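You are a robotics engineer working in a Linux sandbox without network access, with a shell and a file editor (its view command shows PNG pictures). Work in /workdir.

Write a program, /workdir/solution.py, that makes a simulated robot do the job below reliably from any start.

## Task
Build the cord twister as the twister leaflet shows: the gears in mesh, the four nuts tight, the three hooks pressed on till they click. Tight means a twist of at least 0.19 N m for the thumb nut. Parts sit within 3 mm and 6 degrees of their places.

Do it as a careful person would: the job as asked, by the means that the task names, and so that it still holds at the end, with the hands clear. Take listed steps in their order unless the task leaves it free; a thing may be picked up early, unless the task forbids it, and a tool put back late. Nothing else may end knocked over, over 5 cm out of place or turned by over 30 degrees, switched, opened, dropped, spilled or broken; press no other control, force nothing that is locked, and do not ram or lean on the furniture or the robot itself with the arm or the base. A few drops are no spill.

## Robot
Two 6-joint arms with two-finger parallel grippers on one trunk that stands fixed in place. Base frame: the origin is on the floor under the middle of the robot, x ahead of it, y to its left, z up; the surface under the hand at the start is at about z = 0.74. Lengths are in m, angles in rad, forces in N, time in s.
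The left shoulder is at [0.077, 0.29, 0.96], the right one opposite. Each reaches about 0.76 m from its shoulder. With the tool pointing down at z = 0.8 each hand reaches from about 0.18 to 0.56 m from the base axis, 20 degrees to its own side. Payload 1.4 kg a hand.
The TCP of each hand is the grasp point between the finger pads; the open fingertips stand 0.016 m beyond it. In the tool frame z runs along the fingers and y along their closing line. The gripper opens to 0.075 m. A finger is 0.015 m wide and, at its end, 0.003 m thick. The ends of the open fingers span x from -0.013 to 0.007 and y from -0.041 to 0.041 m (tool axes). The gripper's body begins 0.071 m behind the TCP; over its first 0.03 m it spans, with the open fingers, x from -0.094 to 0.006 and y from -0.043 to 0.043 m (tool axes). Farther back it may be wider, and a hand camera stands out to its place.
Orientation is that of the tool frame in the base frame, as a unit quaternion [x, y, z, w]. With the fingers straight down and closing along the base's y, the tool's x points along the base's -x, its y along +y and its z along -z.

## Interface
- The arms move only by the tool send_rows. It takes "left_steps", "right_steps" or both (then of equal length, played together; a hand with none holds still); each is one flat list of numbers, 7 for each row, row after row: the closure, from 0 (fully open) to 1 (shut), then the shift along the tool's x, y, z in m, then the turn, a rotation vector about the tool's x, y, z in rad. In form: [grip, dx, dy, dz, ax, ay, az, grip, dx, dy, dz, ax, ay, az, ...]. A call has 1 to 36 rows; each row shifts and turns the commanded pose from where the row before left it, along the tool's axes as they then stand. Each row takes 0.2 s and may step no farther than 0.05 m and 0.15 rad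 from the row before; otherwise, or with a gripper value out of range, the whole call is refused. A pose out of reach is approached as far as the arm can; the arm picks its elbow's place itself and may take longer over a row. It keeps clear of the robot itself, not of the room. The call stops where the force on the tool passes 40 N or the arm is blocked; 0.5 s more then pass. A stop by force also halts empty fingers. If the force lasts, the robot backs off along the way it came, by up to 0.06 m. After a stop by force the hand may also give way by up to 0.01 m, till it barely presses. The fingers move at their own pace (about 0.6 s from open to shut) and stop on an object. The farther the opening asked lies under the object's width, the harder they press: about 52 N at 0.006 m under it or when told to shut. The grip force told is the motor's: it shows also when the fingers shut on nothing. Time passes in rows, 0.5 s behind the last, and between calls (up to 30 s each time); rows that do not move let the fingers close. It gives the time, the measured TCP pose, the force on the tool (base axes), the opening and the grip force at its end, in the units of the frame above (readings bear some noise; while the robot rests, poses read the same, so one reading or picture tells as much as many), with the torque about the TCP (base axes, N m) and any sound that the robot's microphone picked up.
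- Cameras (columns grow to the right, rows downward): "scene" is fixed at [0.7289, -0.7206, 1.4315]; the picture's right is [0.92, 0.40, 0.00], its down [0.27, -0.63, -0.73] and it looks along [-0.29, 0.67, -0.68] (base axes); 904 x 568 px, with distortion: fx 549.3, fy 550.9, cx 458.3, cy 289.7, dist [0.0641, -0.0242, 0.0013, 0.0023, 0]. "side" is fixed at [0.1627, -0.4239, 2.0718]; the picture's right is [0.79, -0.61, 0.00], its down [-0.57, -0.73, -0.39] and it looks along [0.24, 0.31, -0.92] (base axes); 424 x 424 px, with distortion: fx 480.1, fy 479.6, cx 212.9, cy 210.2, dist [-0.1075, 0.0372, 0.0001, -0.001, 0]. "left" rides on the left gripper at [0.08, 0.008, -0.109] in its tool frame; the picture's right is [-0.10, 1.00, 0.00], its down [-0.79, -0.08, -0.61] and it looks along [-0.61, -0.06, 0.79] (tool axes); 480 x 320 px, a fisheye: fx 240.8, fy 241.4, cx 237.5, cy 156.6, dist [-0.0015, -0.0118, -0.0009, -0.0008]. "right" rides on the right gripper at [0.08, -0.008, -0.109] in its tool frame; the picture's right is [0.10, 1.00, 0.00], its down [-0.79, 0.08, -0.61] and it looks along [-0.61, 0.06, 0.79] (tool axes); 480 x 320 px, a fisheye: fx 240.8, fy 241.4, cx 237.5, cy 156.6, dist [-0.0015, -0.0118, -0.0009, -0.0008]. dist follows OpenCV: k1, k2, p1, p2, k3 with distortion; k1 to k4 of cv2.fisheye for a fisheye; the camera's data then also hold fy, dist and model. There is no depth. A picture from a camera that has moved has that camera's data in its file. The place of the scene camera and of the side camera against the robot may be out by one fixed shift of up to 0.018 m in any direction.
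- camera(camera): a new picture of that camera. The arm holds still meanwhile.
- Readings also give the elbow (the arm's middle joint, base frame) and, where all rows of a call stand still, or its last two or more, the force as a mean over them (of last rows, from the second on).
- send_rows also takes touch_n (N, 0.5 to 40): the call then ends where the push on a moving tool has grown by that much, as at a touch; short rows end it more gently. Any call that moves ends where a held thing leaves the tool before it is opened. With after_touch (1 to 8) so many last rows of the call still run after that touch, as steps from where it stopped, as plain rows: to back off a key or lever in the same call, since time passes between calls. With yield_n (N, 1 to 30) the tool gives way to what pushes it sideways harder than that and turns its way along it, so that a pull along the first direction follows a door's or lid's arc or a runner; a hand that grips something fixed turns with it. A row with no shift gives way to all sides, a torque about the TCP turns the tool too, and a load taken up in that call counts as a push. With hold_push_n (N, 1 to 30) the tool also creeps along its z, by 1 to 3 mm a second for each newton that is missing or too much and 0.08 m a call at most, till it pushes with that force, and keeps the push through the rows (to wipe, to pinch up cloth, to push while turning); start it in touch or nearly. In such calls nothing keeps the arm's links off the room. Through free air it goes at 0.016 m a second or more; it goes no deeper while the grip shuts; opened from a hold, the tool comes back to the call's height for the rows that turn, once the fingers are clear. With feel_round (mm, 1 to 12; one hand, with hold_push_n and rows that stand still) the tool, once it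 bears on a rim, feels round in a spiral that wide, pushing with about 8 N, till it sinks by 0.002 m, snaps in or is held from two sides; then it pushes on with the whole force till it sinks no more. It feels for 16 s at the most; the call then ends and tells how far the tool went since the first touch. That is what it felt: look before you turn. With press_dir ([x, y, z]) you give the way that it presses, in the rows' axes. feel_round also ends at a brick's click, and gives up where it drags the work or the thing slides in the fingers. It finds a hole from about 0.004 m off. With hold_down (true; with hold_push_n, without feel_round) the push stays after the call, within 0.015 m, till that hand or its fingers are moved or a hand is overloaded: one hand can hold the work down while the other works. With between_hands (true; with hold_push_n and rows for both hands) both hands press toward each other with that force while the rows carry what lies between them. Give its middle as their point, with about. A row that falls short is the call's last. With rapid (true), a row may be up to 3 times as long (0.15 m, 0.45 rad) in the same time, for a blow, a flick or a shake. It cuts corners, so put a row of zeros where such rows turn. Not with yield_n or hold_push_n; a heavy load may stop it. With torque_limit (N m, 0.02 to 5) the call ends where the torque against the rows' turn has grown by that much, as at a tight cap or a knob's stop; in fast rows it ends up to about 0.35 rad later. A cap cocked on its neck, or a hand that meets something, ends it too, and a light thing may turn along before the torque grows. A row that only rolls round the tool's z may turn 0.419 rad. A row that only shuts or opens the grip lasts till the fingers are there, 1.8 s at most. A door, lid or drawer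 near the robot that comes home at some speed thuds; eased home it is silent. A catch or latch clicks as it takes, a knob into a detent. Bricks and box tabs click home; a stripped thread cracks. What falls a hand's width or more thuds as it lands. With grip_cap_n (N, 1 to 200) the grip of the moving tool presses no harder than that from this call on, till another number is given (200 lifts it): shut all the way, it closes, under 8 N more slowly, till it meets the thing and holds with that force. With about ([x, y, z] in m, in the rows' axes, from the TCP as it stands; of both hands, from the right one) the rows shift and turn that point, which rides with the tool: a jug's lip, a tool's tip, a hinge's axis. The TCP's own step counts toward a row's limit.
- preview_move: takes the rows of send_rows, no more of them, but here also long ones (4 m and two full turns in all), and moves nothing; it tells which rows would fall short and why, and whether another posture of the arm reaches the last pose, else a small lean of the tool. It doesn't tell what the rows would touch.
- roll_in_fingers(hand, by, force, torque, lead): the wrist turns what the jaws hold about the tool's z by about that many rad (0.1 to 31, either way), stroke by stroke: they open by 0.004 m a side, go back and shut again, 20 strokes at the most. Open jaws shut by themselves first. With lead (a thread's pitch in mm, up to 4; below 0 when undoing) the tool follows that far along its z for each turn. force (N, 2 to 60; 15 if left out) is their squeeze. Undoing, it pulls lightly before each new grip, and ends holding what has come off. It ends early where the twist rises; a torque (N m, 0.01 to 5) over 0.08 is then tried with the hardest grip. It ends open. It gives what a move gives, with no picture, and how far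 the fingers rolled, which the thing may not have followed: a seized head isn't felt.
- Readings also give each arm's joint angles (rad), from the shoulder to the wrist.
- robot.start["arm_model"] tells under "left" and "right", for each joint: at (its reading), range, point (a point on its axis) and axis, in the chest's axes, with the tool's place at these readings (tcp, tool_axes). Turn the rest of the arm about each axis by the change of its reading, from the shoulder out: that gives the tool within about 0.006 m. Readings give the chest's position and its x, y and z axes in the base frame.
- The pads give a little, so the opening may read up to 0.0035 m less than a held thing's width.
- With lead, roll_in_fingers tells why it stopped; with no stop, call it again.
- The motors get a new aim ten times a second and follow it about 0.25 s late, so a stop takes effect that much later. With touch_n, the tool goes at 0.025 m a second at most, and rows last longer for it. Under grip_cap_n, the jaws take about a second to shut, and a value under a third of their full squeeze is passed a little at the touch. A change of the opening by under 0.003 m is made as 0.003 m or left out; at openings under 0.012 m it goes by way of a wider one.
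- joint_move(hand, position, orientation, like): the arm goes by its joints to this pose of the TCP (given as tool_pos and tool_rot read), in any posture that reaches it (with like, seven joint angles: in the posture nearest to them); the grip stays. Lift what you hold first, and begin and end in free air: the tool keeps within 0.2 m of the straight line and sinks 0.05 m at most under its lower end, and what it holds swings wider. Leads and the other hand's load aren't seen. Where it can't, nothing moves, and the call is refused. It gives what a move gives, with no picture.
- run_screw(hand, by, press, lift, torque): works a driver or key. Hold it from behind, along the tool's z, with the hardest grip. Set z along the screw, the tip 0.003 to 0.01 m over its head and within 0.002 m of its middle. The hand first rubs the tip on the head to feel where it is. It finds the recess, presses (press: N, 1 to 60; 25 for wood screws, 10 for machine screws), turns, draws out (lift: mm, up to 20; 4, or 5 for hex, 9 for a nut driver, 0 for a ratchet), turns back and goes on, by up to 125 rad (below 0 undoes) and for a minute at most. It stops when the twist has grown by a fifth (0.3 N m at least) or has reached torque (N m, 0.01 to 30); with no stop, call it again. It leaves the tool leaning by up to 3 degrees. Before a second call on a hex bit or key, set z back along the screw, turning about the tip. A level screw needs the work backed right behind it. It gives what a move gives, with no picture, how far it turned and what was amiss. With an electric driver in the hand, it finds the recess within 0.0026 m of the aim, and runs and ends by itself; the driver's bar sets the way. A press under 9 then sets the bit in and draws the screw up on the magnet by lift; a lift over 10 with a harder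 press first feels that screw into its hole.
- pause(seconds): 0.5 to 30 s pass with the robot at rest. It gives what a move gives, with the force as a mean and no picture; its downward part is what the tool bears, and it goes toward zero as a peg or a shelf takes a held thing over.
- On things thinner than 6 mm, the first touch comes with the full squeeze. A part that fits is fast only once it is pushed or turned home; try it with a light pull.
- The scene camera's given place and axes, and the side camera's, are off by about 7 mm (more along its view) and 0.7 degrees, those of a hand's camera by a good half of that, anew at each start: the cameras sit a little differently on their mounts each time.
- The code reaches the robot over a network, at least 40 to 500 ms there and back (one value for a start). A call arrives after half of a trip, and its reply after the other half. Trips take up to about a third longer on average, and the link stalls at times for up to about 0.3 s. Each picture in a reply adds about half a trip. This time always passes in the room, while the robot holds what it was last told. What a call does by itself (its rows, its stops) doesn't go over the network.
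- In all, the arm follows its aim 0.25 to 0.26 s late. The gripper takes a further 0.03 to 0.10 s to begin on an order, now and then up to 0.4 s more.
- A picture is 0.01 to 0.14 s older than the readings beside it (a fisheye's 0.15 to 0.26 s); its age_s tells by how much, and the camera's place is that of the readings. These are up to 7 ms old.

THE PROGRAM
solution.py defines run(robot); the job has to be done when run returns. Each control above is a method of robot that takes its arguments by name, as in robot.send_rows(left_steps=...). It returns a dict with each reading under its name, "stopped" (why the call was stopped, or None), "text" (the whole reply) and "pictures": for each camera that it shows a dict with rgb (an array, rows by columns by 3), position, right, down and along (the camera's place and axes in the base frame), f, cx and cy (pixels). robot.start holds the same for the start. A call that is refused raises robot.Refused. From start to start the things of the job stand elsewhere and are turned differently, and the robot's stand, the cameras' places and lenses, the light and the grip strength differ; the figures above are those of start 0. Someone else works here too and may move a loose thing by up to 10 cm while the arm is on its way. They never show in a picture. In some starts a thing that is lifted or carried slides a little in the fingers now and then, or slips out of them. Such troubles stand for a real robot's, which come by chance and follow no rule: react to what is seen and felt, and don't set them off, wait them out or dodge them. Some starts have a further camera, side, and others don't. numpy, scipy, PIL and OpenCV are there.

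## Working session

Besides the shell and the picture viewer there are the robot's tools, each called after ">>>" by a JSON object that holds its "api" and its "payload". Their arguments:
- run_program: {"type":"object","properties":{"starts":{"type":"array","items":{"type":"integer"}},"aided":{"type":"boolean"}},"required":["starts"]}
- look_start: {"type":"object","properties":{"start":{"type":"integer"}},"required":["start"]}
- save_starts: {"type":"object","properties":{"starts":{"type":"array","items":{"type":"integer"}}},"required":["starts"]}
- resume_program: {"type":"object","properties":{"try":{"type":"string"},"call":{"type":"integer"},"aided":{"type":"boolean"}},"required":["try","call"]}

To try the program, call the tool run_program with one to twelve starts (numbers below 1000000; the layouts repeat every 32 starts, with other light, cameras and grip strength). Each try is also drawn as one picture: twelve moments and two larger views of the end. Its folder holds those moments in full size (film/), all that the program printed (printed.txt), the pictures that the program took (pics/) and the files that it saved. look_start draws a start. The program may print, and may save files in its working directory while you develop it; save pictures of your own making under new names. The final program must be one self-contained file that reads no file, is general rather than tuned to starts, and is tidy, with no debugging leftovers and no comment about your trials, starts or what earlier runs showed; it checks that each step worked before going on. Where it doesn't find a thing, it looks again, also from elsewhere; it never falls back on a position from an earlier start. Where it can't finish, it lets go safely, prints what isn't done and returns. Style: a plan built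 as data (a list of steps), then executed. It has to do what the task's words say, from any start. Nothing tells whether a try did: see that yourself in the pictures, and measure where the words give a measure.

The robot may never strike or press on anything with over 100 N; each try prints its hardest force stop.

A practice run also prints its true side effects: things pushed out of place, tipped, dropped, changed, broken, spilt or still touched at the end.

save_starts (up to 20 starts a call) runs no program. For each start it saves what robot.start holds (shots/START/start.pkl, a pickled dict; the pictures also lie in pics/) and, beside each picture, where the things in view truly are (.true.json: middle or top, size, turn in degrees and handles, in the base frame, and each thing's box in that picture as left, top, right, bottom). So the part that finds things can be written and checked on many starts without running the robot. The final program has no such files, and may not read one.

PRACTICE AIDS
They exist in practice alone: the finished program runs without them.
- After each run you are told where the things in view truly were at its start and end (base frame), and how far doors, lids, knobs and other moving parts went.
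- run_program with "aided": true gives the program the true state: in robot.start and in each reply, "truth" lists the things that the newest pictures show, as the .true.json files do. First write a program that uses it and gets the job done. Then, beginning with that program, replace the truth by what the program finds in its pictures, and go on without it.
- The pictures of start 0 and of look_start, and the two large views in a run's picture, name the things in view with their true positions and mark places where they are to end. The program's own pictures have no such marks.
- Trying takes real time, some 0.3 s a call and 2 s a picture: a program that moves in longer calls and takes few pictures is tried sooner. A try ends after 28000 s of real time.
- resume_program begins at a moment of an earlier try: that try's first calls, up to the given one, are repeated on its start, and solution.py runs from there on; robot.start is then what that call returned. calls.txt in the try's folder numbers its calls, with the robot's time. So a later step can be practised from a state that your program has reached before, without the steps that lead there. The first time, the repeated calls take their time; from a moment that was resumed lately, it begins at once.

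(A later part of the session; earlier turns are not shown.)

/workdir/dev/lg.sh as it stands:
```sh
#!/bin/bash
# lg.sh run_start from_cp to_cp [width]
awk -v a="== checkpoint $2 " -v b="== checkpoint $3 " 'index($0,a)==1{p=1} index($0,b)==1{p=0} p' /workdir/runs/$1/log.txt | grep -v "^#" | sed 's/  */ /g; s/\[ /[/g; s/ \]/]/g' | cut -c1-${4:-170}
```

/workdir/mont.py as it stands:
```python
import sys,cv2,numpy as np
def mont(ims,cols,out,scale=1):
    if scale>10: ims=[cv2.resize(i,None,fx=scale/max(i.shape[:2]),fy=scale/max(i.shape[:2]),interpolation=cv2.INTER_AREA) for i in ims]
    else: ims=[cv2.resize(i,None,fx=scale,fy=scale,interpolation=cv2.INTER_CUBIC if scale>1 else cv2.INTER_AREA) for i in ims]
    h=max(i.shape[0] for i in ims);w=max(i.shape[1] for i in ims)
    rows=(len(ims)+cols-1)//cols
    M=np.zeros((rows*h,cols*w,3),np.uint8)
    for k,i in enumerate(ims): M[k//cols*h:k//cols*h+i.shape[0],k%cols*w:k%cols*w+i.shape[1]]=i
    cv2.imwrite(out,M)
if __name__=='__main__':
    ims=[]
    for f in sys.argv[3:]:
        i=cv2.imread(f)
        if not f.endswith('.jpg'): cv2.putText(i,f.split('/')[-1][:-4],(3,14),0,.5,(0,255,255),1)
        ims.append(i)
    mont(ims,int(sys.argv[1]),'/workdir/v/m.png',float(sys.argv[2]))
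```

```bash
cd /workdir && python mont.py 4 330 runs/034_start58/ov/09[1-8].jpg; dev/lg.sh 034_start58 11 12 170 | sed -n '100,135p' | cut -c1-150; grep -n "drive gear" runs/034_start48/log.txt | cut -c1-160 | head -20; ls runs/034_start58/film
```

```text
 SIGHT [0.9 0.6 3.1]mm [-0. -0.2 0.1]deg [0.3 0.3 0.3]
 INSPECT ov117 sc 0.46 sh 0.95 moved [0.2 0. -0.7]mm [4.2 0. 1.9]deg at [25.5 0.4 7.5] tilt 0.5 TRUE [22. 3. 0.] tilt 2 yaw -88.0
 SIGHT [-0.2 1.6 2.4]mm [-0. -0.1 0.1]deg [0.6 0.5 0.3]
 INSPECT ov118 sc 0.50 sh 0.96 moved [0.2 0. -0.7]mm [5.7 0. 2.7]deg at [25.7 0.4 6.7] tilt 0.2 TRUE [21. 8. -1.] tilt 2 yaw -84.0
 SIGHT [2.3 -1.1 3.2]mm [0. -0.2 -0.]deg [0.3 0.4 0.3]
 INSPECT ov119 sc 0.52 sh 0.96 moved [0.2 0. -0.4]mm [0.3 -0. 0.2]deg at [25.9 0.4 6.4] tilt 0.3 TRUE [20. 9. -1.] tilt 2 yaw -78.0
 SIGHT [2.5 -0.6 2.7]mm [0. -0.2 0.]deg [0.4 0.7 0.4]
 LINED [-0.6 -0.3 29.4]mm [-0. -0.1 -0.5]deg
 TAP cover blocked free [0.5 -0. -0.9] [-0. -0. -0.1] end [2.1 2.5 -3.2] tilt 65
 EASE F [2.3 1.3 10.] axis [-0.2 -1.5] z [631.9 118.7 828.8]
 ENTER False [2.5 5.6 -4.]mm [2.1 -1.5 -0.3]deg F [-0.2 -0.6 4.1]
!!! put the cover on: the cover does not go into its place
 INSPECT ov120 sc 0.44 sh 0.96 moved [-0.1 -0. -0.1]mm [2.5 0. 2.]deg at [25.8 0.4 6.3] tilt 1.0 TRUE [19. 9. -1.] tilt 1 yaw -77.0
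 EASE F [2. 1.5 2.4] axis [48.5 16.8] z [449.4 -153.6 844.6]
 IDENT ov[121, 122] cover at [461. -127. 772.] asked [459. -150. 776.] sc 0.00 tilt 3.0 head -89.0 2.0s TRUE [-317. -104. -744.] tilt 160 yaw -2.0
 IDENT ov[123, 124] cover at [459. -138. 760.] asked [459. -150. 760.] sc 0.00 tilt 7.0 head -97.0 1.9s TRUE [-315. -93. -732.] tilt 160 yaw -2.0
 IDENT ov[125, 126] cover at [872. -65. 772.] asked [871. -68. 776.] sc 0.36 tilt 6.0 head -171.0 1.4s TRUE [-728. -166. -745.] tilt 160 yaw -2.0
 IDENT ov[127, 128] cover at [875. -60. 760.] asked [871. -68. 752.] sc 0.40 tilt 10.0 head 175.0 1.4s TRUE [-731. -171. -733.] tilt 160 yaw -2.0
 IDENT ov[129, 130, 131] cover at [870. -73. 769.] asked [875. -60. 776.] sc 0.37 tilt 5.0 head 170.0 2.3s TRUE [-726. -158. -742.] tilt 160 yaw -2.0
 IDENT ov[132, 133, 134] cover at [872. -63. 762.] asked [875. -60. 752.] sc 0.39 tilt 10.0 head 176.0 2.1s TRUE [-728. -168. -735.] tilt 160 yaw -2.0
 IDENT ov[135, 136] cover at [866. -91. 770.] asked [871. -80. 776.] sc 0.31 tilt 1.0 head -135.0 1.5s TRUE [-722. -140. -743.] tilt 160 yaw -2.0
 IDENT ov[137, 138] cover at [879. -82. 746.] asked [871. -80. 752.] sc 0.27 tilt 1.0 head 150.0 1.6s TRUE [-735. -149. -719.] tilt 160 yaw -2.0
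 IDENT ov[139, 140, 141] cover at [869. -89. 774.] asked [866. -91. 776.] sc 0.28 tilt 1.0 head -93.0 2.6s TRUE [-725. -142. -747.] tilt 160 yaw -2.0
 IDENT ov[142, 143, 144] cover at [874. -99. 761.] asked [866. -91. 752.] sc 0.28 tilt 3.0 head 163.0 2.6s TRUE [-730. -132. -734.] tilt 160 yaw -2.0
!!! put the cover on: a cover is nowhere to be seen
 IDENT ov[145, 146] cover at [873. -69. 770.] asked [871. -66. 776.] sc 0.35 tilt 7.0 head 178.0 1.6s TRUE [-729. -163. -743.] tilt 161 yaw -2.0
 IDENT ov[147, 148] cover at [877. -60. 758.] asked [871. -66. 752.] sc 0.39 tilt 10.0 head 174.0 1.6s TRUE [-733. -172. -731.] tilt 161 yaw -2.0
 IDENT ov[149, 150, 151] cover at [871. -72. 769.] asked [877. -60. 776.] sc 0.35 tilt 5.0 head 166.0 2.4s TRUE [-727. -160. -742.] tilt 161 yaw -2.0
 IDENT ov[152, 153, 154] cover at [877. -60. 758.] asked [877. -60. 752.] sc 0.39 tilt 11.0 head 177.0 2.4s TRUE [-733. -172. -731.] tilt 161 yaw -2.0
 IDENT ov[155, 156] cover at [861. -93. 774.] asked [871. -80. 776.] sc 0.31 tilt 3.0 head -158.0 1.9s TRUE [-717. -139. -747.] tilt 161 yaw -2.0
 IDENT ov[157, 158] cover at [878. -83. 746.] asked [871. -80. 752.] sc 0.28 tilt 1.0 head 169.0 1.8s TRUE [-734. -149. -719.] tilt 161 yaw -2.0
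 IDENT ov[159, 160, 161] cover at [868. -91. 776.] asked [861. -93. 776.] sc 0.27 tilt 1.0 head 47.0 2.9s TRUE [-724. -141. -749.] tilt 161 yaw -2.0
 IDENT ov[162, 163, 164] cover at [879. -96. 762.] asked [861. -93. 752.] sc 0.26 tilt 2.0 head -163.0 3.0s TRUE [-735. -136. -735.] tilt 161 yaw -2.0
!!! put the cover on: a cover is nowhere to be seen
 IDENT ov[165, 166] cover at [873. -68. 770.] asked [871. -68. 776.] sc 0.37 tilt 8.0 head 169.0 1.6s TRUE [-729. -164. -743.] tilt 161 yaw -2.0
 IDENT ov[167, 168] cover at [876. -60. 759.] asked [871. -68. 752.] sc 0.40 tilt 10.0 head 175.0 1.6s TRUE [-732. -172. -732.] tilt 161 yaw -2.0
93:  IDENT ov[2, 3] drive gear at [562. 391. 770.] asked [532. 422. 778.] sc 0.00 tilt 51.0 head -4.0 6.6s TRUE [-106.   -0.    1.] tilt 54 yaw 30.0
244:  IDENT ov[63, 64] drive gear at [448. 397. 778.] asked [441. 397. 778.] sc 0.24 tilt 115.0 head 136.0 7.4s TRUE [ 8. -6. -7.] tilt 54 yaw 30.0
247:  IDENT ov[65, 66, 67] drive gear at [439. 396. 774.] asked [448. 397. 778.] sc 0.15 tilt 54.0 head 75.0 11.5s TRUE [17. -5. -3.] tilt 54 yaw 30.0
274:  IDENT ov[68, 69] drive gear at [430. 363. 772.] asked [437. 395. 778.] sc 0.26 tilt 61.0 head 90.0 7.9s TRUE [26. 28. -1.] tilt 54 yaw 30.0
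277:  IDENT ov[70, 71, 72] drive gear at [425. 361. 776.] asked [430. 363. 778.] sc 0.19 tilt 61.0 head 89.0 11.5s TRUE [31. 30. -5.] tilt 54 yaw 30.0
278:!!! find the parts: a drive gear is nowhere to be seen
309:  IDENT ov[73, 74] drive gear at [439. 400. 768.] asked [437. 399. 778.] sc 0.21 tilt 60.0 head -128.0 6.9s TRUE [17. -9.  3.] tilt 54 yaw 30.0
312:  IDENT ov[75, 76, 77] drive gear at [447. 395. 767.] asked [439. 400. 778.] sc 0.16 tilt 56.0 head 66.0 10.3s TRUE [ 9. -4.  4.] tilt 54 yaw 30.0
339:  IDENT ov[78, 79] drive gear at [430. 419. 774.] asked [443. 399. 778.] sc 0.16 tilt 54.0 head 64.0 7.1s TRUE [ 26. -28.  -3.] tilt 54 yaw 30.0
340:!!! find the parts: a drive gear is nowhere to be seen
369:  IDENT ov[80, 81] drive gear at [441. 398. 779.] asked [437. 399. 778.] sc 0.22 tilt 67.0 head -52.0 7.9s TRUE [15. -7. -8.] tilt 54 yaw 30.0
372:  IDENT ov[82, 83, 84] drive gear at [436. 400. 770.] asked [441. 398. 778.] sc 0.17 tilt 133.0 head 128.0 12.0s TRUE [20. -9.  1.] tilt 54 yaw 30.0
401:  IDENT ov[85, 86] drive gear at [459. 379. 781.] asked [437. 397. 778.] sc 0.19 tilt 59.0 head 17.0 7.3s TRUE [ -3.  12. -10.] tilt 54 yaw 30.0
404:  IDENT ov[87, 88, 89] drive gear at [456. 373. 769.] asked [459. 379. 778.] sc 0.21 tilt 53.0 head -40.0 11.0s TRUE [ 0. 18.  2.] tilt 54 yaw 30.0
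405:!!! find the parts: a drive gear is nowhere to be seen
434:  IDENT ov[90, 91] drive gear at [435. 401. 786.] asked [429. 401. 778.] sc 0.16 tilt 131.0 head 150.0 6.5s TRUE [ 21. -10. -15.] tilt 54 yaw 30.0
461:  IDENT ov[92, 93] drive gear at [421. 391. 748.] asked [421. 391. 778.] sc 0.20 tilt 63.0 head 82.0 7.0s TRUE [35.  0. 23.] tilt 54 yaw 30.0
464:  IDENT ov[94, 95, 96] drive gear at [422. 407. 738.] asked [421. 391. 778.] sc 0.19 tilt 63.0 head -47.0 10.0s TRUE [ 34. -16.  33.] tilt 54 yaw 30.0
465:!!! find the parts: a drive gear is nowhere to be seen
494:  IDENT ov[97, 98] drive gear at [433. 392. 776.] asked [437. 399. 778.] sc 0.18 tilt 129.0 head 154.0 6.5s TRUE [23. -1. -5.] tilt 54 yaw 30.0
00_0s.png
01_51s.png
02_115s.png
03_187s.png
04_310s.png
05_487s.png
06_788s.png
07_973s.png
08_1197s.png
09_1475s.png
10_1823s.png
11_2137s.png
```

View /workdir/v/m.png

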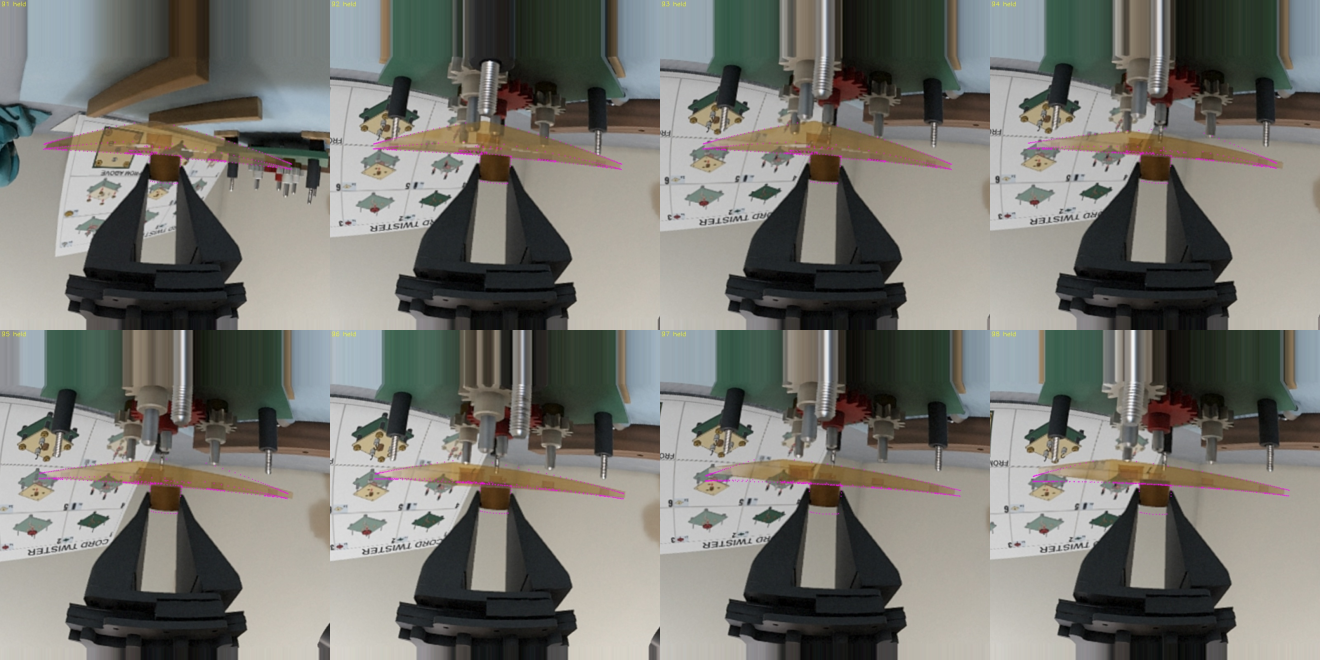

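```bash
cd /workdir && python mont.py 5 260 runs/034_start48/ov/06[3-9].jpg runs/034_start48/ov/07[0-4].jpg runs/034_start48/ov/08[0-2].jpg; grep -h "IDENT.*drive gear" runs/03[234]_*/log.txt | grep -v "sc 0.[12]" | awk '{for(i=1;i<=NF;i++) if($i=="sc") printf "%s/%s ", $(i+1), $(i+3)}'
```

```text
0.65/1.0 0.69/1.0 0.69/0.0 0.70/0.0 0.67/0.0 0.54/53.0 0.50/55.0 0.61/1.0 0.73/0.0 0.32/72.0 0.45/66.0 0.00/51.0 0.32/50.0 0.49/53.0 0.70/0.0 0.69/1.0 0.69/1.0 0.65/0.0 0.69/1.0 0.69/1.0 0.72/1.0 0.66/0.0 0.71/0.0 0.55/53.0 0.62/53.0 0.64/1.0 0.67/0.0 0.74/1.0 0.72/0.0 0.00/51.0 0.71/1.0 0.72/1.0 
```

View /workdir/v/m.png

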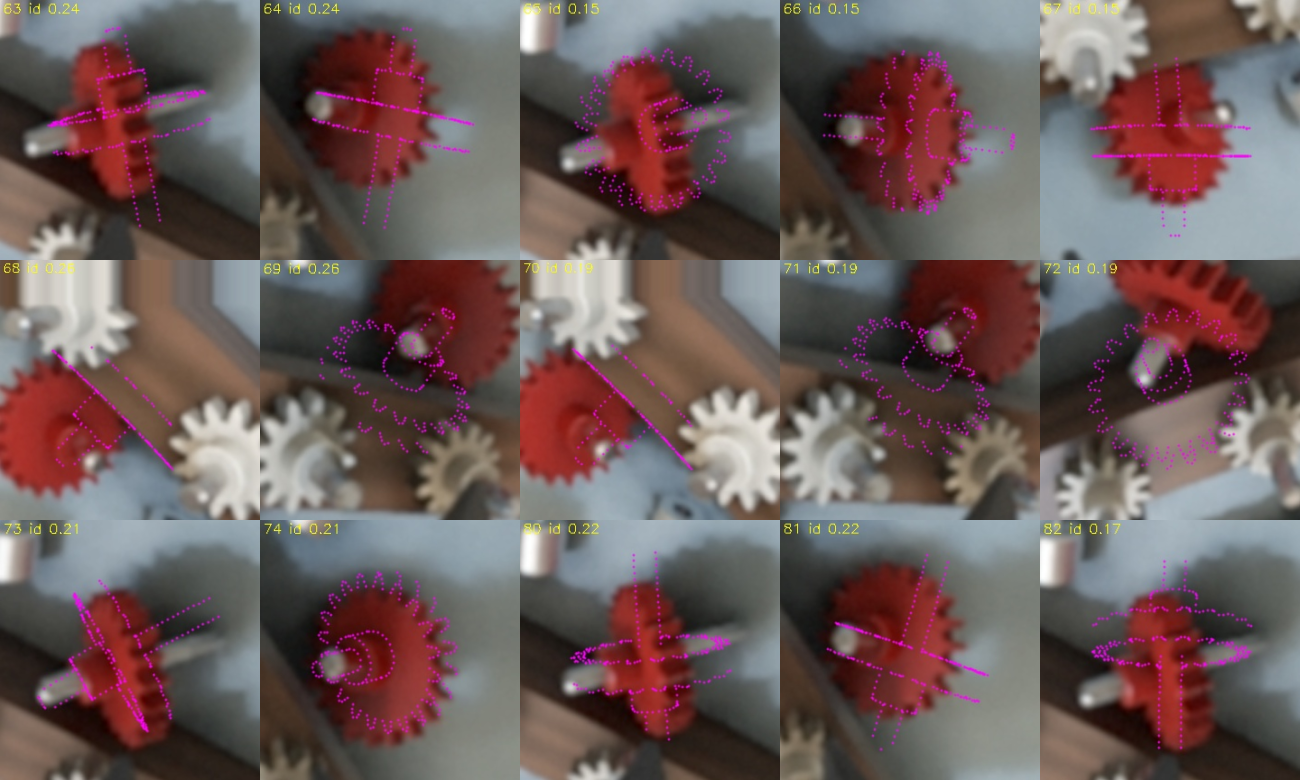

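```bash
cd /workdir; wc -l src/*.py; ls runs | tail -20
```

```text
   120 src/a_head.py
    61 src/b_arm.py
   122 src/c_shape.py
    62 src/d_parts.py
   197 src/e_vision.py
   270 src/f_hand.py
    80 src/g_space.py
    76 src/h_calibrate.py
   216 src/i_grasp.py
   171 src/j_find.py
   143 src/k_cell.py
   113 src/l_finder.py
   149 src/m_handle.py
   155 src/n_push.py
   292 src/o_build.py
    44 src/z_plan.py
  2271 total
032_start8
032_start9
033_start1
033_start15
033_start19
033_start21
033_start24
033_start27
033_start28
033_start3
033_start30
034_start32
034_start39
034_start42
034_start44
034_start45
034_start46
034_start48
034_start49
034_start58
```

```bash
cd /workdir; cat src/a_head.py src/b_arm.py src/c_shape.py src/d_parts.py
```

```text
"""Builds the cord twister with two arms, guided by the hand cameras."""
import copy
import functools
import itertools

import cv2
import numpy as np
from scipy.linalg import block_diag
from scipy.ndimage import map_coordinates
from scipy.spatial import ConvexHull
from scipy.spatial.transform import Rotation

MM = 0.001
DEG = np.pi / 180
UP = np.array([0.0, 0.0, 1.0])


class Trouble(Exception):
    """A step did not work out; the message says what was seen or felt."""


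# ---------------------------------------------------------------- poses

def unit(v):
    v = np.asarray(v, float)
    return v / (np.linalg.norm(v, axis=-1, keepdims=True) + 1e-12)


def wrap(angle, period=2 * np.pi):
    return (angle + period / 2) % period - period / 2


def turn(vector):
    """Rotation matrices of rotation vectors."""
    vector = np.array(vector, float)
    if vector.ndim == 1:
        return cv2.Rodrigues(vector)[0]
    return Rotation.from_rotvec(vector.reshape(-1, 3)).as_matrix().reshape(vector.shape + (3,))


def turn_vector(matrix):
    return Rotation.from_matrix(matrix[..., :3, :3]).as_rotvec()


def about(axis, angle):
    return turn(np.multiply.outer(angle, np.eye(3)["xyz".index(axis)]))


def pose(rotation=np.eye(3), place=(0, 0, 0)):
    rotation, place = np.asarray(rotation, float), np.asarray(place, float)
    result = np.zeros(np.broadcast_shapes(rotation.shape[:-2], place.shape[:-1]) + (4, 4))
    result[..., :3, :3], result[..., :3, 3], result[..., 3, 3] = rotation, place, 1
    return result


def inverse(frame):
    back = np.swapaxes(frame[..., :3, :3], -1, -2)
    return pose(back, -(back @ frame[..., :3, 3:])[..., 0])


def apply(frame, points):
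    moved = np.asarray(points, float) @ np.swapaxes(frame[..., :3, :3], -1, -2)
    return moved + (frame[..., None, :3, 3] if frame.ndim > 2 and np.ndim(points) > 1 else frame[..., :3, 3])


def shifted(frame, shift):
    return pose(frame[..., :3, :3], frame[..., :3, 3] + shift)


def nudged(frame, step):
    """The frame shifted by step[:3] and turned about its origin by step[3:], in its parent's axes."""
    step = np.asarray(step, float)
    return pose(turn(step[..., 3:]) @ frame[..., :3, :3], frame[..., :3, 3] + step[..., :3])


def difference(frame, other):
    """The step that nudges other into frame."""
    spin = turn_vector(frame[..., :3, :3] @ np.swapaxes(other[..., :3, :3], -1, -2))
    return np.concatenate([frame[..., :3, 3] - other[..., :3, 3], spin], -1)


def swung(frame, centre, vector):
    """The frame turned about the point centre."""
    rotation = turn(vector)
    return pose(rotation, centre - rotation @ centre) @ frame


def heading(vector):
    return np.arctan2(vector[..., 1], vector[..., 0])


def tool_axes(yaw, tilt):
    """Fingers down, then tipped by tilt toward the heading yaw; the closing line stays level."""
    return about("z", yaw) @ about("y", np.pi - np.asarray(tilt))


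def align(source, target):
    """The least rotation vector that takes the direction source to target."""
    axis = np.cross(unit(source), unit(target))
    return unit(axis) * np.arctan2(np.linalg.norm(axis), unit(source) @ unit(target))


def spread(place, spin):
    """Covariance of a pose from its standard deviations."""
    return np.diag(np.r_[np.broadcast_to(place, 3), np.broadcast_to(spin, 3)] ** 2.0)


def spin_doubt(frame, angle):
    """Covariance of a pose that may be turned about its own z."""
    return block_diag(np.zeros((3, 3)), np.outer(frame[:3, 2], frame[:3, 2]) * angle ** 2)


def jacobian(function, x, h=1e-6):
    value = function(x)
    return value, np.stack([(function(x + h * e) - value) / h for e in np.eye(len(x))], -1)


def grid(*axes):
    return [a.ravel() for a in np.meshgrid(*axes, indexing="ij")]


# ---------------------------------------------------------------- arm

class Arm:
    """Closed-form kinematics. Joints: heading, shoulder, elbow, wrist pitch, wrist sway, roll."""

    def __init__(self, model, chest):
        used = [0, 1, 3, 4, 5, 6]
        at, limits = np.array(model["at"])[used], np.array(model["range"])[used] + [0.05, -0.05]
        point = np.array(model["point"])[used] + chest
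        axes = Rotation.from_matrix(np.array(model["tool_axes"]).T).as_matrix()
        self.start = pose(axes, np.array(model["tcp"]) + chest)
        self.root = np.r_[point[0, :2], point[1, 2]]
        self.stand_off = np.linalg.norm(point[1] - self.root)
        self.upper, self.fore = np.linalg.norm(point[2:4] - point[1:3], axis=1)
        self.crook = at[2] - np.linalg.norm(align(point[2] - point[1], point[3] - point[2]))
        sway_axis = unit(np.array(model["axis"])[used][4])
        wrist = point[4] + sway_axis * ((point[3] - point[4]) @ sway_axis)
        self.neck = np.linalg.norm(wrist - point[3])
        self.reach = axes.T @ (self.start[:3, 3] - wrist) * [1, 0, 1]
        self.low = np.r_[-2.0, limits[1, 0], self.crook + 0.31, limits[3, 0], limits[4, 0] - np.pi / 2, limits[5, 0]]
        self.high = np.r_[2.0, limits[1:4, 1], limits[4, 1] - np.pi / 2, limits[5, 1]]

    @staticmethod
    def _plane(angle):
        out = np.stack([np.cos(angle), np.sin(angle), 0 * angle], -1)
        return out, np.cross(UP, out), lambda a: np.sin(a)[..., None] * out + np.cos(a)[..., None] * UP

    def forward(self, joints):
        head, shoulder, elbow, pitch, sway, roll = np.moveaxis(np.asarray(joints, float), -1, 0)
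        out, side, lean = self._plane(head)
        total = shoulder + elbow + pitch
        wrist = (self.root + self.stand_off * out + self.upper * lean(shoulder)
                 + self.fore * lean(shoulder + elbow - self.crook) + self.neck * lean(total))
        z = np.cos(sway)[..., None] * lean(total) + np.sin(sway)[..., None] * side
        level = lean(total + np.pi / 2)
        x = np.cos(roll)[..., None] * level + np.sin(roll)[..., None] * np.cross(z, level)
        axes = np.stack([x, np.cross(z, x), z], -1)
        return pose(axes, wrist + axes @ self.reach)

    def joints(self, frame):
        x, z = frame[..., :3, 0], frame[..., :3, 2]
        wrist = frame[..., :3, 3] - frame[..., :3, :3] @ self.reach - self.root
        head = heading(wrist)
        out, side, lean = self._plane(head)
        total = np.arctan2((z * out).sum(-1), z[..., 2]) % (2 * np.pi)
        sway = np.arcsin(np.clip((z * side).sum(-1), -1, 1))
        level = lean(total + np.pi / 2)
        roll = np.arctan2((x * np.cross(z, level)).sum(-1), (x * level).sum(-1))
        link = wrist - self.stand_off * out - self.neck * lean(total)
        cosine = ((link ** 2).sum(-1) - self.upper ** 2 - self.fore ** 2) / (2 * self.upper * self.fore)
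        bend = np.arccos(np.clip(cosine, -1, 1))
        shoulder = (np.arctan2((link * out).sum(-1), link[..., 2])
                    - np.arctan2(self.fore * np.sin(bend), self.upper + self.fore * np.cos(bend)))
        elbow = bend + self.crook
        return np.stack([head, shoulder, elbow, total - shoulder - elbow, sway, roll], -1)

    def margin(self, joints):
        """How far the nearest joint is from its end; below zero out of reach."""
        return np.minimum(joints - self.low, self.high - joints).min(-1)


# ---------------------------------------------------------------- shapes

WIRE_RADIUS = 1.0 * MM


def box(low, high):
    return np.array(list(itertools.product(*zip(low, high))), float)


def path_marks(points, spacing=2.0):
    """Evenly spread points with their directions along a polyline."""
    points = np.asarray(points, float)
    lengths = np.r_[0, np.cumsum(np.linalg.norm(np.diff(points, axis=0), axis=1))]
    count = max(2, int(round(lengths[-1] / spacing)))
    at = (np.arange(count) + 0.5) * lengths[-1] / count
    piece = np.searchsorted(lengths, at) - 1
    direction = unit(points[piece + 1] - points[piece])
    return np.c_[points[piece] + direction * (at - lengths[piece])[:, None], direction]


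def ring_marks(x, y, z, radius, spacing=2.0):
    count = max(10, int(2 * np.pi * radius / spacing))
    angle = (np.arange(count) + 0.5) * 2 * np.pi / count
    cos, sin = np.cos(angle), np.sin(angle)
    return np.c_[x + radius * cos, y + radius * sin, z + 0 * cos, -sin, cos, 0 * cos]


def square_marks(half_x, half_y, z, spacing=4.0):
    corners = [(half_x * a, half_y * b, z) for a, b in ((1, 1), (-1, 1), (-1, -1), (1, -1), (1, 1))]
    return np.vstack([path_marks(corners[i:i + 2], spacing)[1:-1] for i in range(4)])


class Shape:
    """A solid of upright cylinders (x, y, bottom, top, radius) and convex hulls, given in mm.

    marks are points and directions of its sharp edges, and sides the cylinders whose outline shows.
    wire is the middle line of a thin wire on it. bulk is a plainer shape around it, for keeping clear of it.
    """

    def __init__(self, cylinders=(), hulls=(), marks=(), sides=None, wire=None, bulk=None):
        self.bulk = bulk or self
        self.wire = np.zeros((0, 6)) if wire is None else path_marks(wire) * [MM, MM, MM, 1, 1, 1]
        self.cylinders = np.array(cylinders, float).reshape(-1, 5) * MM
        self.sides = self.cylinders if sides is None else np.array(sides, float).reshape(-1, 5) * MM
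        self.corners = [np.array(corners, float) * MM for corners in hulls]
        self.hulls = [np.unique(ConvexHull(c).equations.round(7), axis=0) for c in self.corners]
        self.marks = np.vstack([np.zeros((0, 6)), *marks]) * [MM, MM, MM, 1, 1, 1]
        rims = [ring_marks(x, y, z, r, 5 * MM)[:, :3] for x, y, low, top, r in self.cylinders
                for z in np.linspace(low, top, 2 + int((top - low) / 0.012))]
        self.skin = np.vstack(rims + self.corners + [self.wire[:, :3]])
        self.low, self.high = self.skin.min(0), self.skin.max(0)
        self.middle = (self.low + self.high) / 2
        self.radius = np.linalg.norm(self.skin - self.middle, axis=1).max()

    def edges(self, eye):
        across = np.c_[WIRE_RADIUS * unit(np.cross(self.wire[:, 3:], eye - self.wire[:, :3])), 0 * self.wire[:, 3:]]
        found = [self.marks, self.wire + across, self.wire - across]
        for x, y, low, top, radius in self.sides:
            offset = eye[:2] - (x, y)
            half = np.arccos(min(radius / (np.linalg.norm(offset) + 1e-9), 1))
            count = max(2, int((top - low) / (2 * MM)))
            z = low + (np.arange(count) + 0.5) * (top - low) / count
            for angle in heading(offset) + np.array([-half, half]):
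                found.append(np.c_[0 * z + x + radius * np.cos(angle), 0 * z + y + radius * np.sin(angle),
                                   z, 0 * z, 0 * z, 0 * z + 1])
        found = np.vstack(found)
        return found[:, :3], found[:, 3:]

    def hides(self, eye, points, grown=-0.2 * MM):
        """Which of the points lie behind the solid, seen from eye."""
        ray = points - eye
        ray = np.where(abs(ray) < 1e-9, 1e-9, ray)
        hidden = np.zeros(len(points), bool)
        for x, y, low, top, radius in self.cylinders:
            offset = eye[:2] - (x, y)
            a, b = (ray[:, :2] ** 2).sum(1), ray[:, :2] @ offset
            square = b * b - a * (offset @ offset - (radius + grown) ** 2)
            root = np.sqrt(np.maximum(square, 0))
            ends = np.sort((np.array([low - grown, top + grown]) - eye[2]) / ray[:, 2:], axis=1)
            enter, leave = np.maximum((-b - root) / a, ends[:, 0]), np.minimum((-b + root) / a, ends[:, 1])
            hidden |= (square > 0) & (np.maximum(enter, 0) < np.minimum(leave, 1))
        for planes in self.hulls:
            slope = ray @ planes[:, :3].T
            slope = np.where(abs(slope) < 1e-12, 1e-12, slope)
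            cut = (grown - planes[:, :3] @ eye - planes[:, 3]) / slope
            hidden |= np.where(slope < 0, cut, 0).max(1) < np.where(slope > 0, cut, 1).min(1).clip(None, 1)
        return hidden

    def distance(self, points):
        nearest = np.full(len(points), 1.0)
        for x, y, low, top, radius in self.cylinders:
            out = np.hypot(points[:, 0] - x, points[:, 1] - y) - radius
            over = np.maximum(low - points[:, 2], points[:, 2] - top)
            nearest = np.minimum(nearest, np.where((out > 0) & (over > 0), np.hypot(out, over), np.maximum(out, over)))
        for planes in self.hulls:
            nearest = np.minimum(nearest, (points @ planes[:, :3].T + planes[:, 3]).max(1))
        return nearest


class Body:
    """A shape at a pose that is known to within the covariance doubt."""

    def __init__(self, shape, frame, doubt=None):
        self.shape, self.frame, self.doubt = shape, frame, doubt

    @property
    def middle(self):
        return apply(self.frame, self.shape.middle)

    def hides(self, eye, points, **grown):
        back = inverse(self.frame)
        return self.shape.hides(apply(back, eye), apply(back, points), **grown)

    def distance(self, points, horizon=0.06):
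        """Distances to the body, exact as far as the horizon."""
        local, shape = apply(inverse(self.frame), points), self.shape.bulk
        near = ((local > shape.low - horizon) & (local < shape.high + horizon)).all(-1)
        found = np.full(near.shape, horizon)
        found[near] = np.minimum(shape.distance(local[near]), horizon)
        return found


# ---------------------------------------------------------------- the kit (mm)

TABLE_LEVEL, MAT_LEVEL, PLATE_LEVEL = 0.740, 0.748, 0.778
SHAFT_CIRCLE = 40.5
BUSHES = [(0.0, 0.0)] + [(SHAFT_CIRCLE * np.cos(a), SHAFT_CIRCLE * np.sin(a)) for a in np.radians([0, 120, 240])]
STUDS = [(58.0, 58.0), (58.0, -58.0), (-58.0, 58.0), (-58.0, -58.0)]
BUSH_TOP, STUD_TOP = 12.2, 54.3

BASE = Shape(
    cylinders=[(x, y, 0, BUSH_TOP, 9.3) for x, y in BUSHES] + [(x, y, 0, STUD_TOP, 2.8) for x, y in STUDS],
    hulls=[box((-78, -78, -8), (78, 78, 0))],
    marks=[square_marks(78, 78, 0), square_marks(78, 78, -8)]
    + [ring_marks(x, y, z, r) for x, y in BUSHES for z, r in ((0, 9.3), (BUSH_TOP, 9.3), (BUSH_TOP, 3.5))],
    sides=[(x, y, 0, BUSH_TOP, 9.3) for x, y in BUSHES])


def gear_shape(teeth, root, tip, bottom, top, hub_top, height):
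    hub, shaft = 7.9, 3.7
    flank = np.array([(root, -2.15), (tip, -1.0), (tip, 1.0), (root, 2.15)])
    marks = [ring_marks(0, 0, z, r) for z, r in ((top, hub), (hub_top, hub), (hub_top, shaft), (height, 2.3))]
    hulls = []
    for spin in about("z", np.arange(teeth) * 2 * np.pi / teeth):
        faces = [np.c_[flank, [z] * 4] @ spin.T for z in (bottom, top)]
        hulls.append(np.vstack(faces))
        for a, b, c, d in faces:
            marks += [path_marks([a, b]), path_marks([c, d]), np.r_[(b + c) / 2, unit(c - b)][None]]
    round_parts = [(0, 0, 0, height, shaft), (0, 0, top, hub_top, hub)]
    return Shape(round_parts + [(0, 0, bottom, top, root)], hulls, marks,
                 sides=[(0, 0, 1, bottom, shaft), round_parts[1], (0, 0, hub_top, height - 2, shaft)],
                 bulk=Shape(round_parts + [(0, 0, bottom, top, tip)]))


DRIVE_GEAR = gear_shape(20, 22.0, 27.0, 34.0, 43.2, 54.5, 70.0)
SMALL_GEAR = gear_shape(12, 12.0, 16.9, 11.7, 20.8, 32.2, 52.0)
SPACER = Shape([(0, 0, 0, 35.5, 7.9)], marks=[ring_marks(0, 0, z, r) for z in (0, 35.5) for r in (7.9, 3.8)])
NUT = Shape([(0, 0, 0, 6, 6.9), (0, 0, 6, 14, 12.4)],
            marks=[ring_marks(0, 0, z, r) for z, r in ((0, 3.1), (0, 6.9), (6, 6.9), (6, 12.4), (14, 12.4), (14, 3.1))])
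HOOK = Shape([(0, 0, 0, 17, 8.7)], marks=[ring_marks(0, 0, z, r) for z, r in ((0, 3.9), (0, 8.7), (17, 8.7))],
             wire=[(0, 0, 17), (0, 0, 23.5)] + [(6.9 * np.cos(a), 0, 33.2 + 6.9 * np.sin(a))
                                                for a in np.radians(np.arange(-45, 176, 20))],
             bulk=Shape([(0, 0, 0, 17, 8.7), (0, 0, 17, 25, 1.5), (0, 0, 25, 41, 8)]))
COVER = Shape(
    cylinders=[(0, 0, 4, 22.5, 10.8)], hulls=[box((-72, -72, 0), (72, 72, 4))],
    marks=[square_marks(72, 72, 0), square_marks(72, 72, 4)]
    + [ring_marks(0, 0, z, r) for z, r in ((4, 10.8), (22.5, 10.8), (22.5, 4.3))]
    + [ring_marks(x, y, 4, 3.7) for x, y in STUDS] + [ring_marks(x, y, 4, 6.9) for x, y in BUSHES[1:]])
TWISTER = Shape(hulls=[box((-72, -72, 0), (72, 72, 58))])

# The work station, in the axes of the base.
MAT = Shape(hulls=[box((-205, -322, -60), (125, 320, -30))])
STOPS = Shape(hulls=[box((-82, -82, -30), (82, 82, -21))])
RACK = Shape(hulls=[box((-171, 155, -30), (85, 195.5, 8))])
RACK_HOLES = [(-25, 175), (-85, 175), (-145, 175)]
RAILS = Shape(hulls=[box((-25, -268, -30), (95, -180, -14))])
LEAFLET = Shape(hulls=[[(x, y, z) for y in (-212, 212) for x, z in ((0, 0), (158, 276), (212, 0))]])
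LEAFLET_PLACE = np.array([175, 38, -36]) * MM
TABLE = Shape(hulls=[box((-245, -1000, -136), (1000, 1000, -38))])

# The robot's own stand, in the robot's axes.
STAND = Shape(cylinders=[(60, y, 850, 1000, 75) for y in (-300, 300)],
              hulls=[box((-100, -450, 794), (177, 450, 866)), box((-100, -125, 600), (125, 125, 808))])
```

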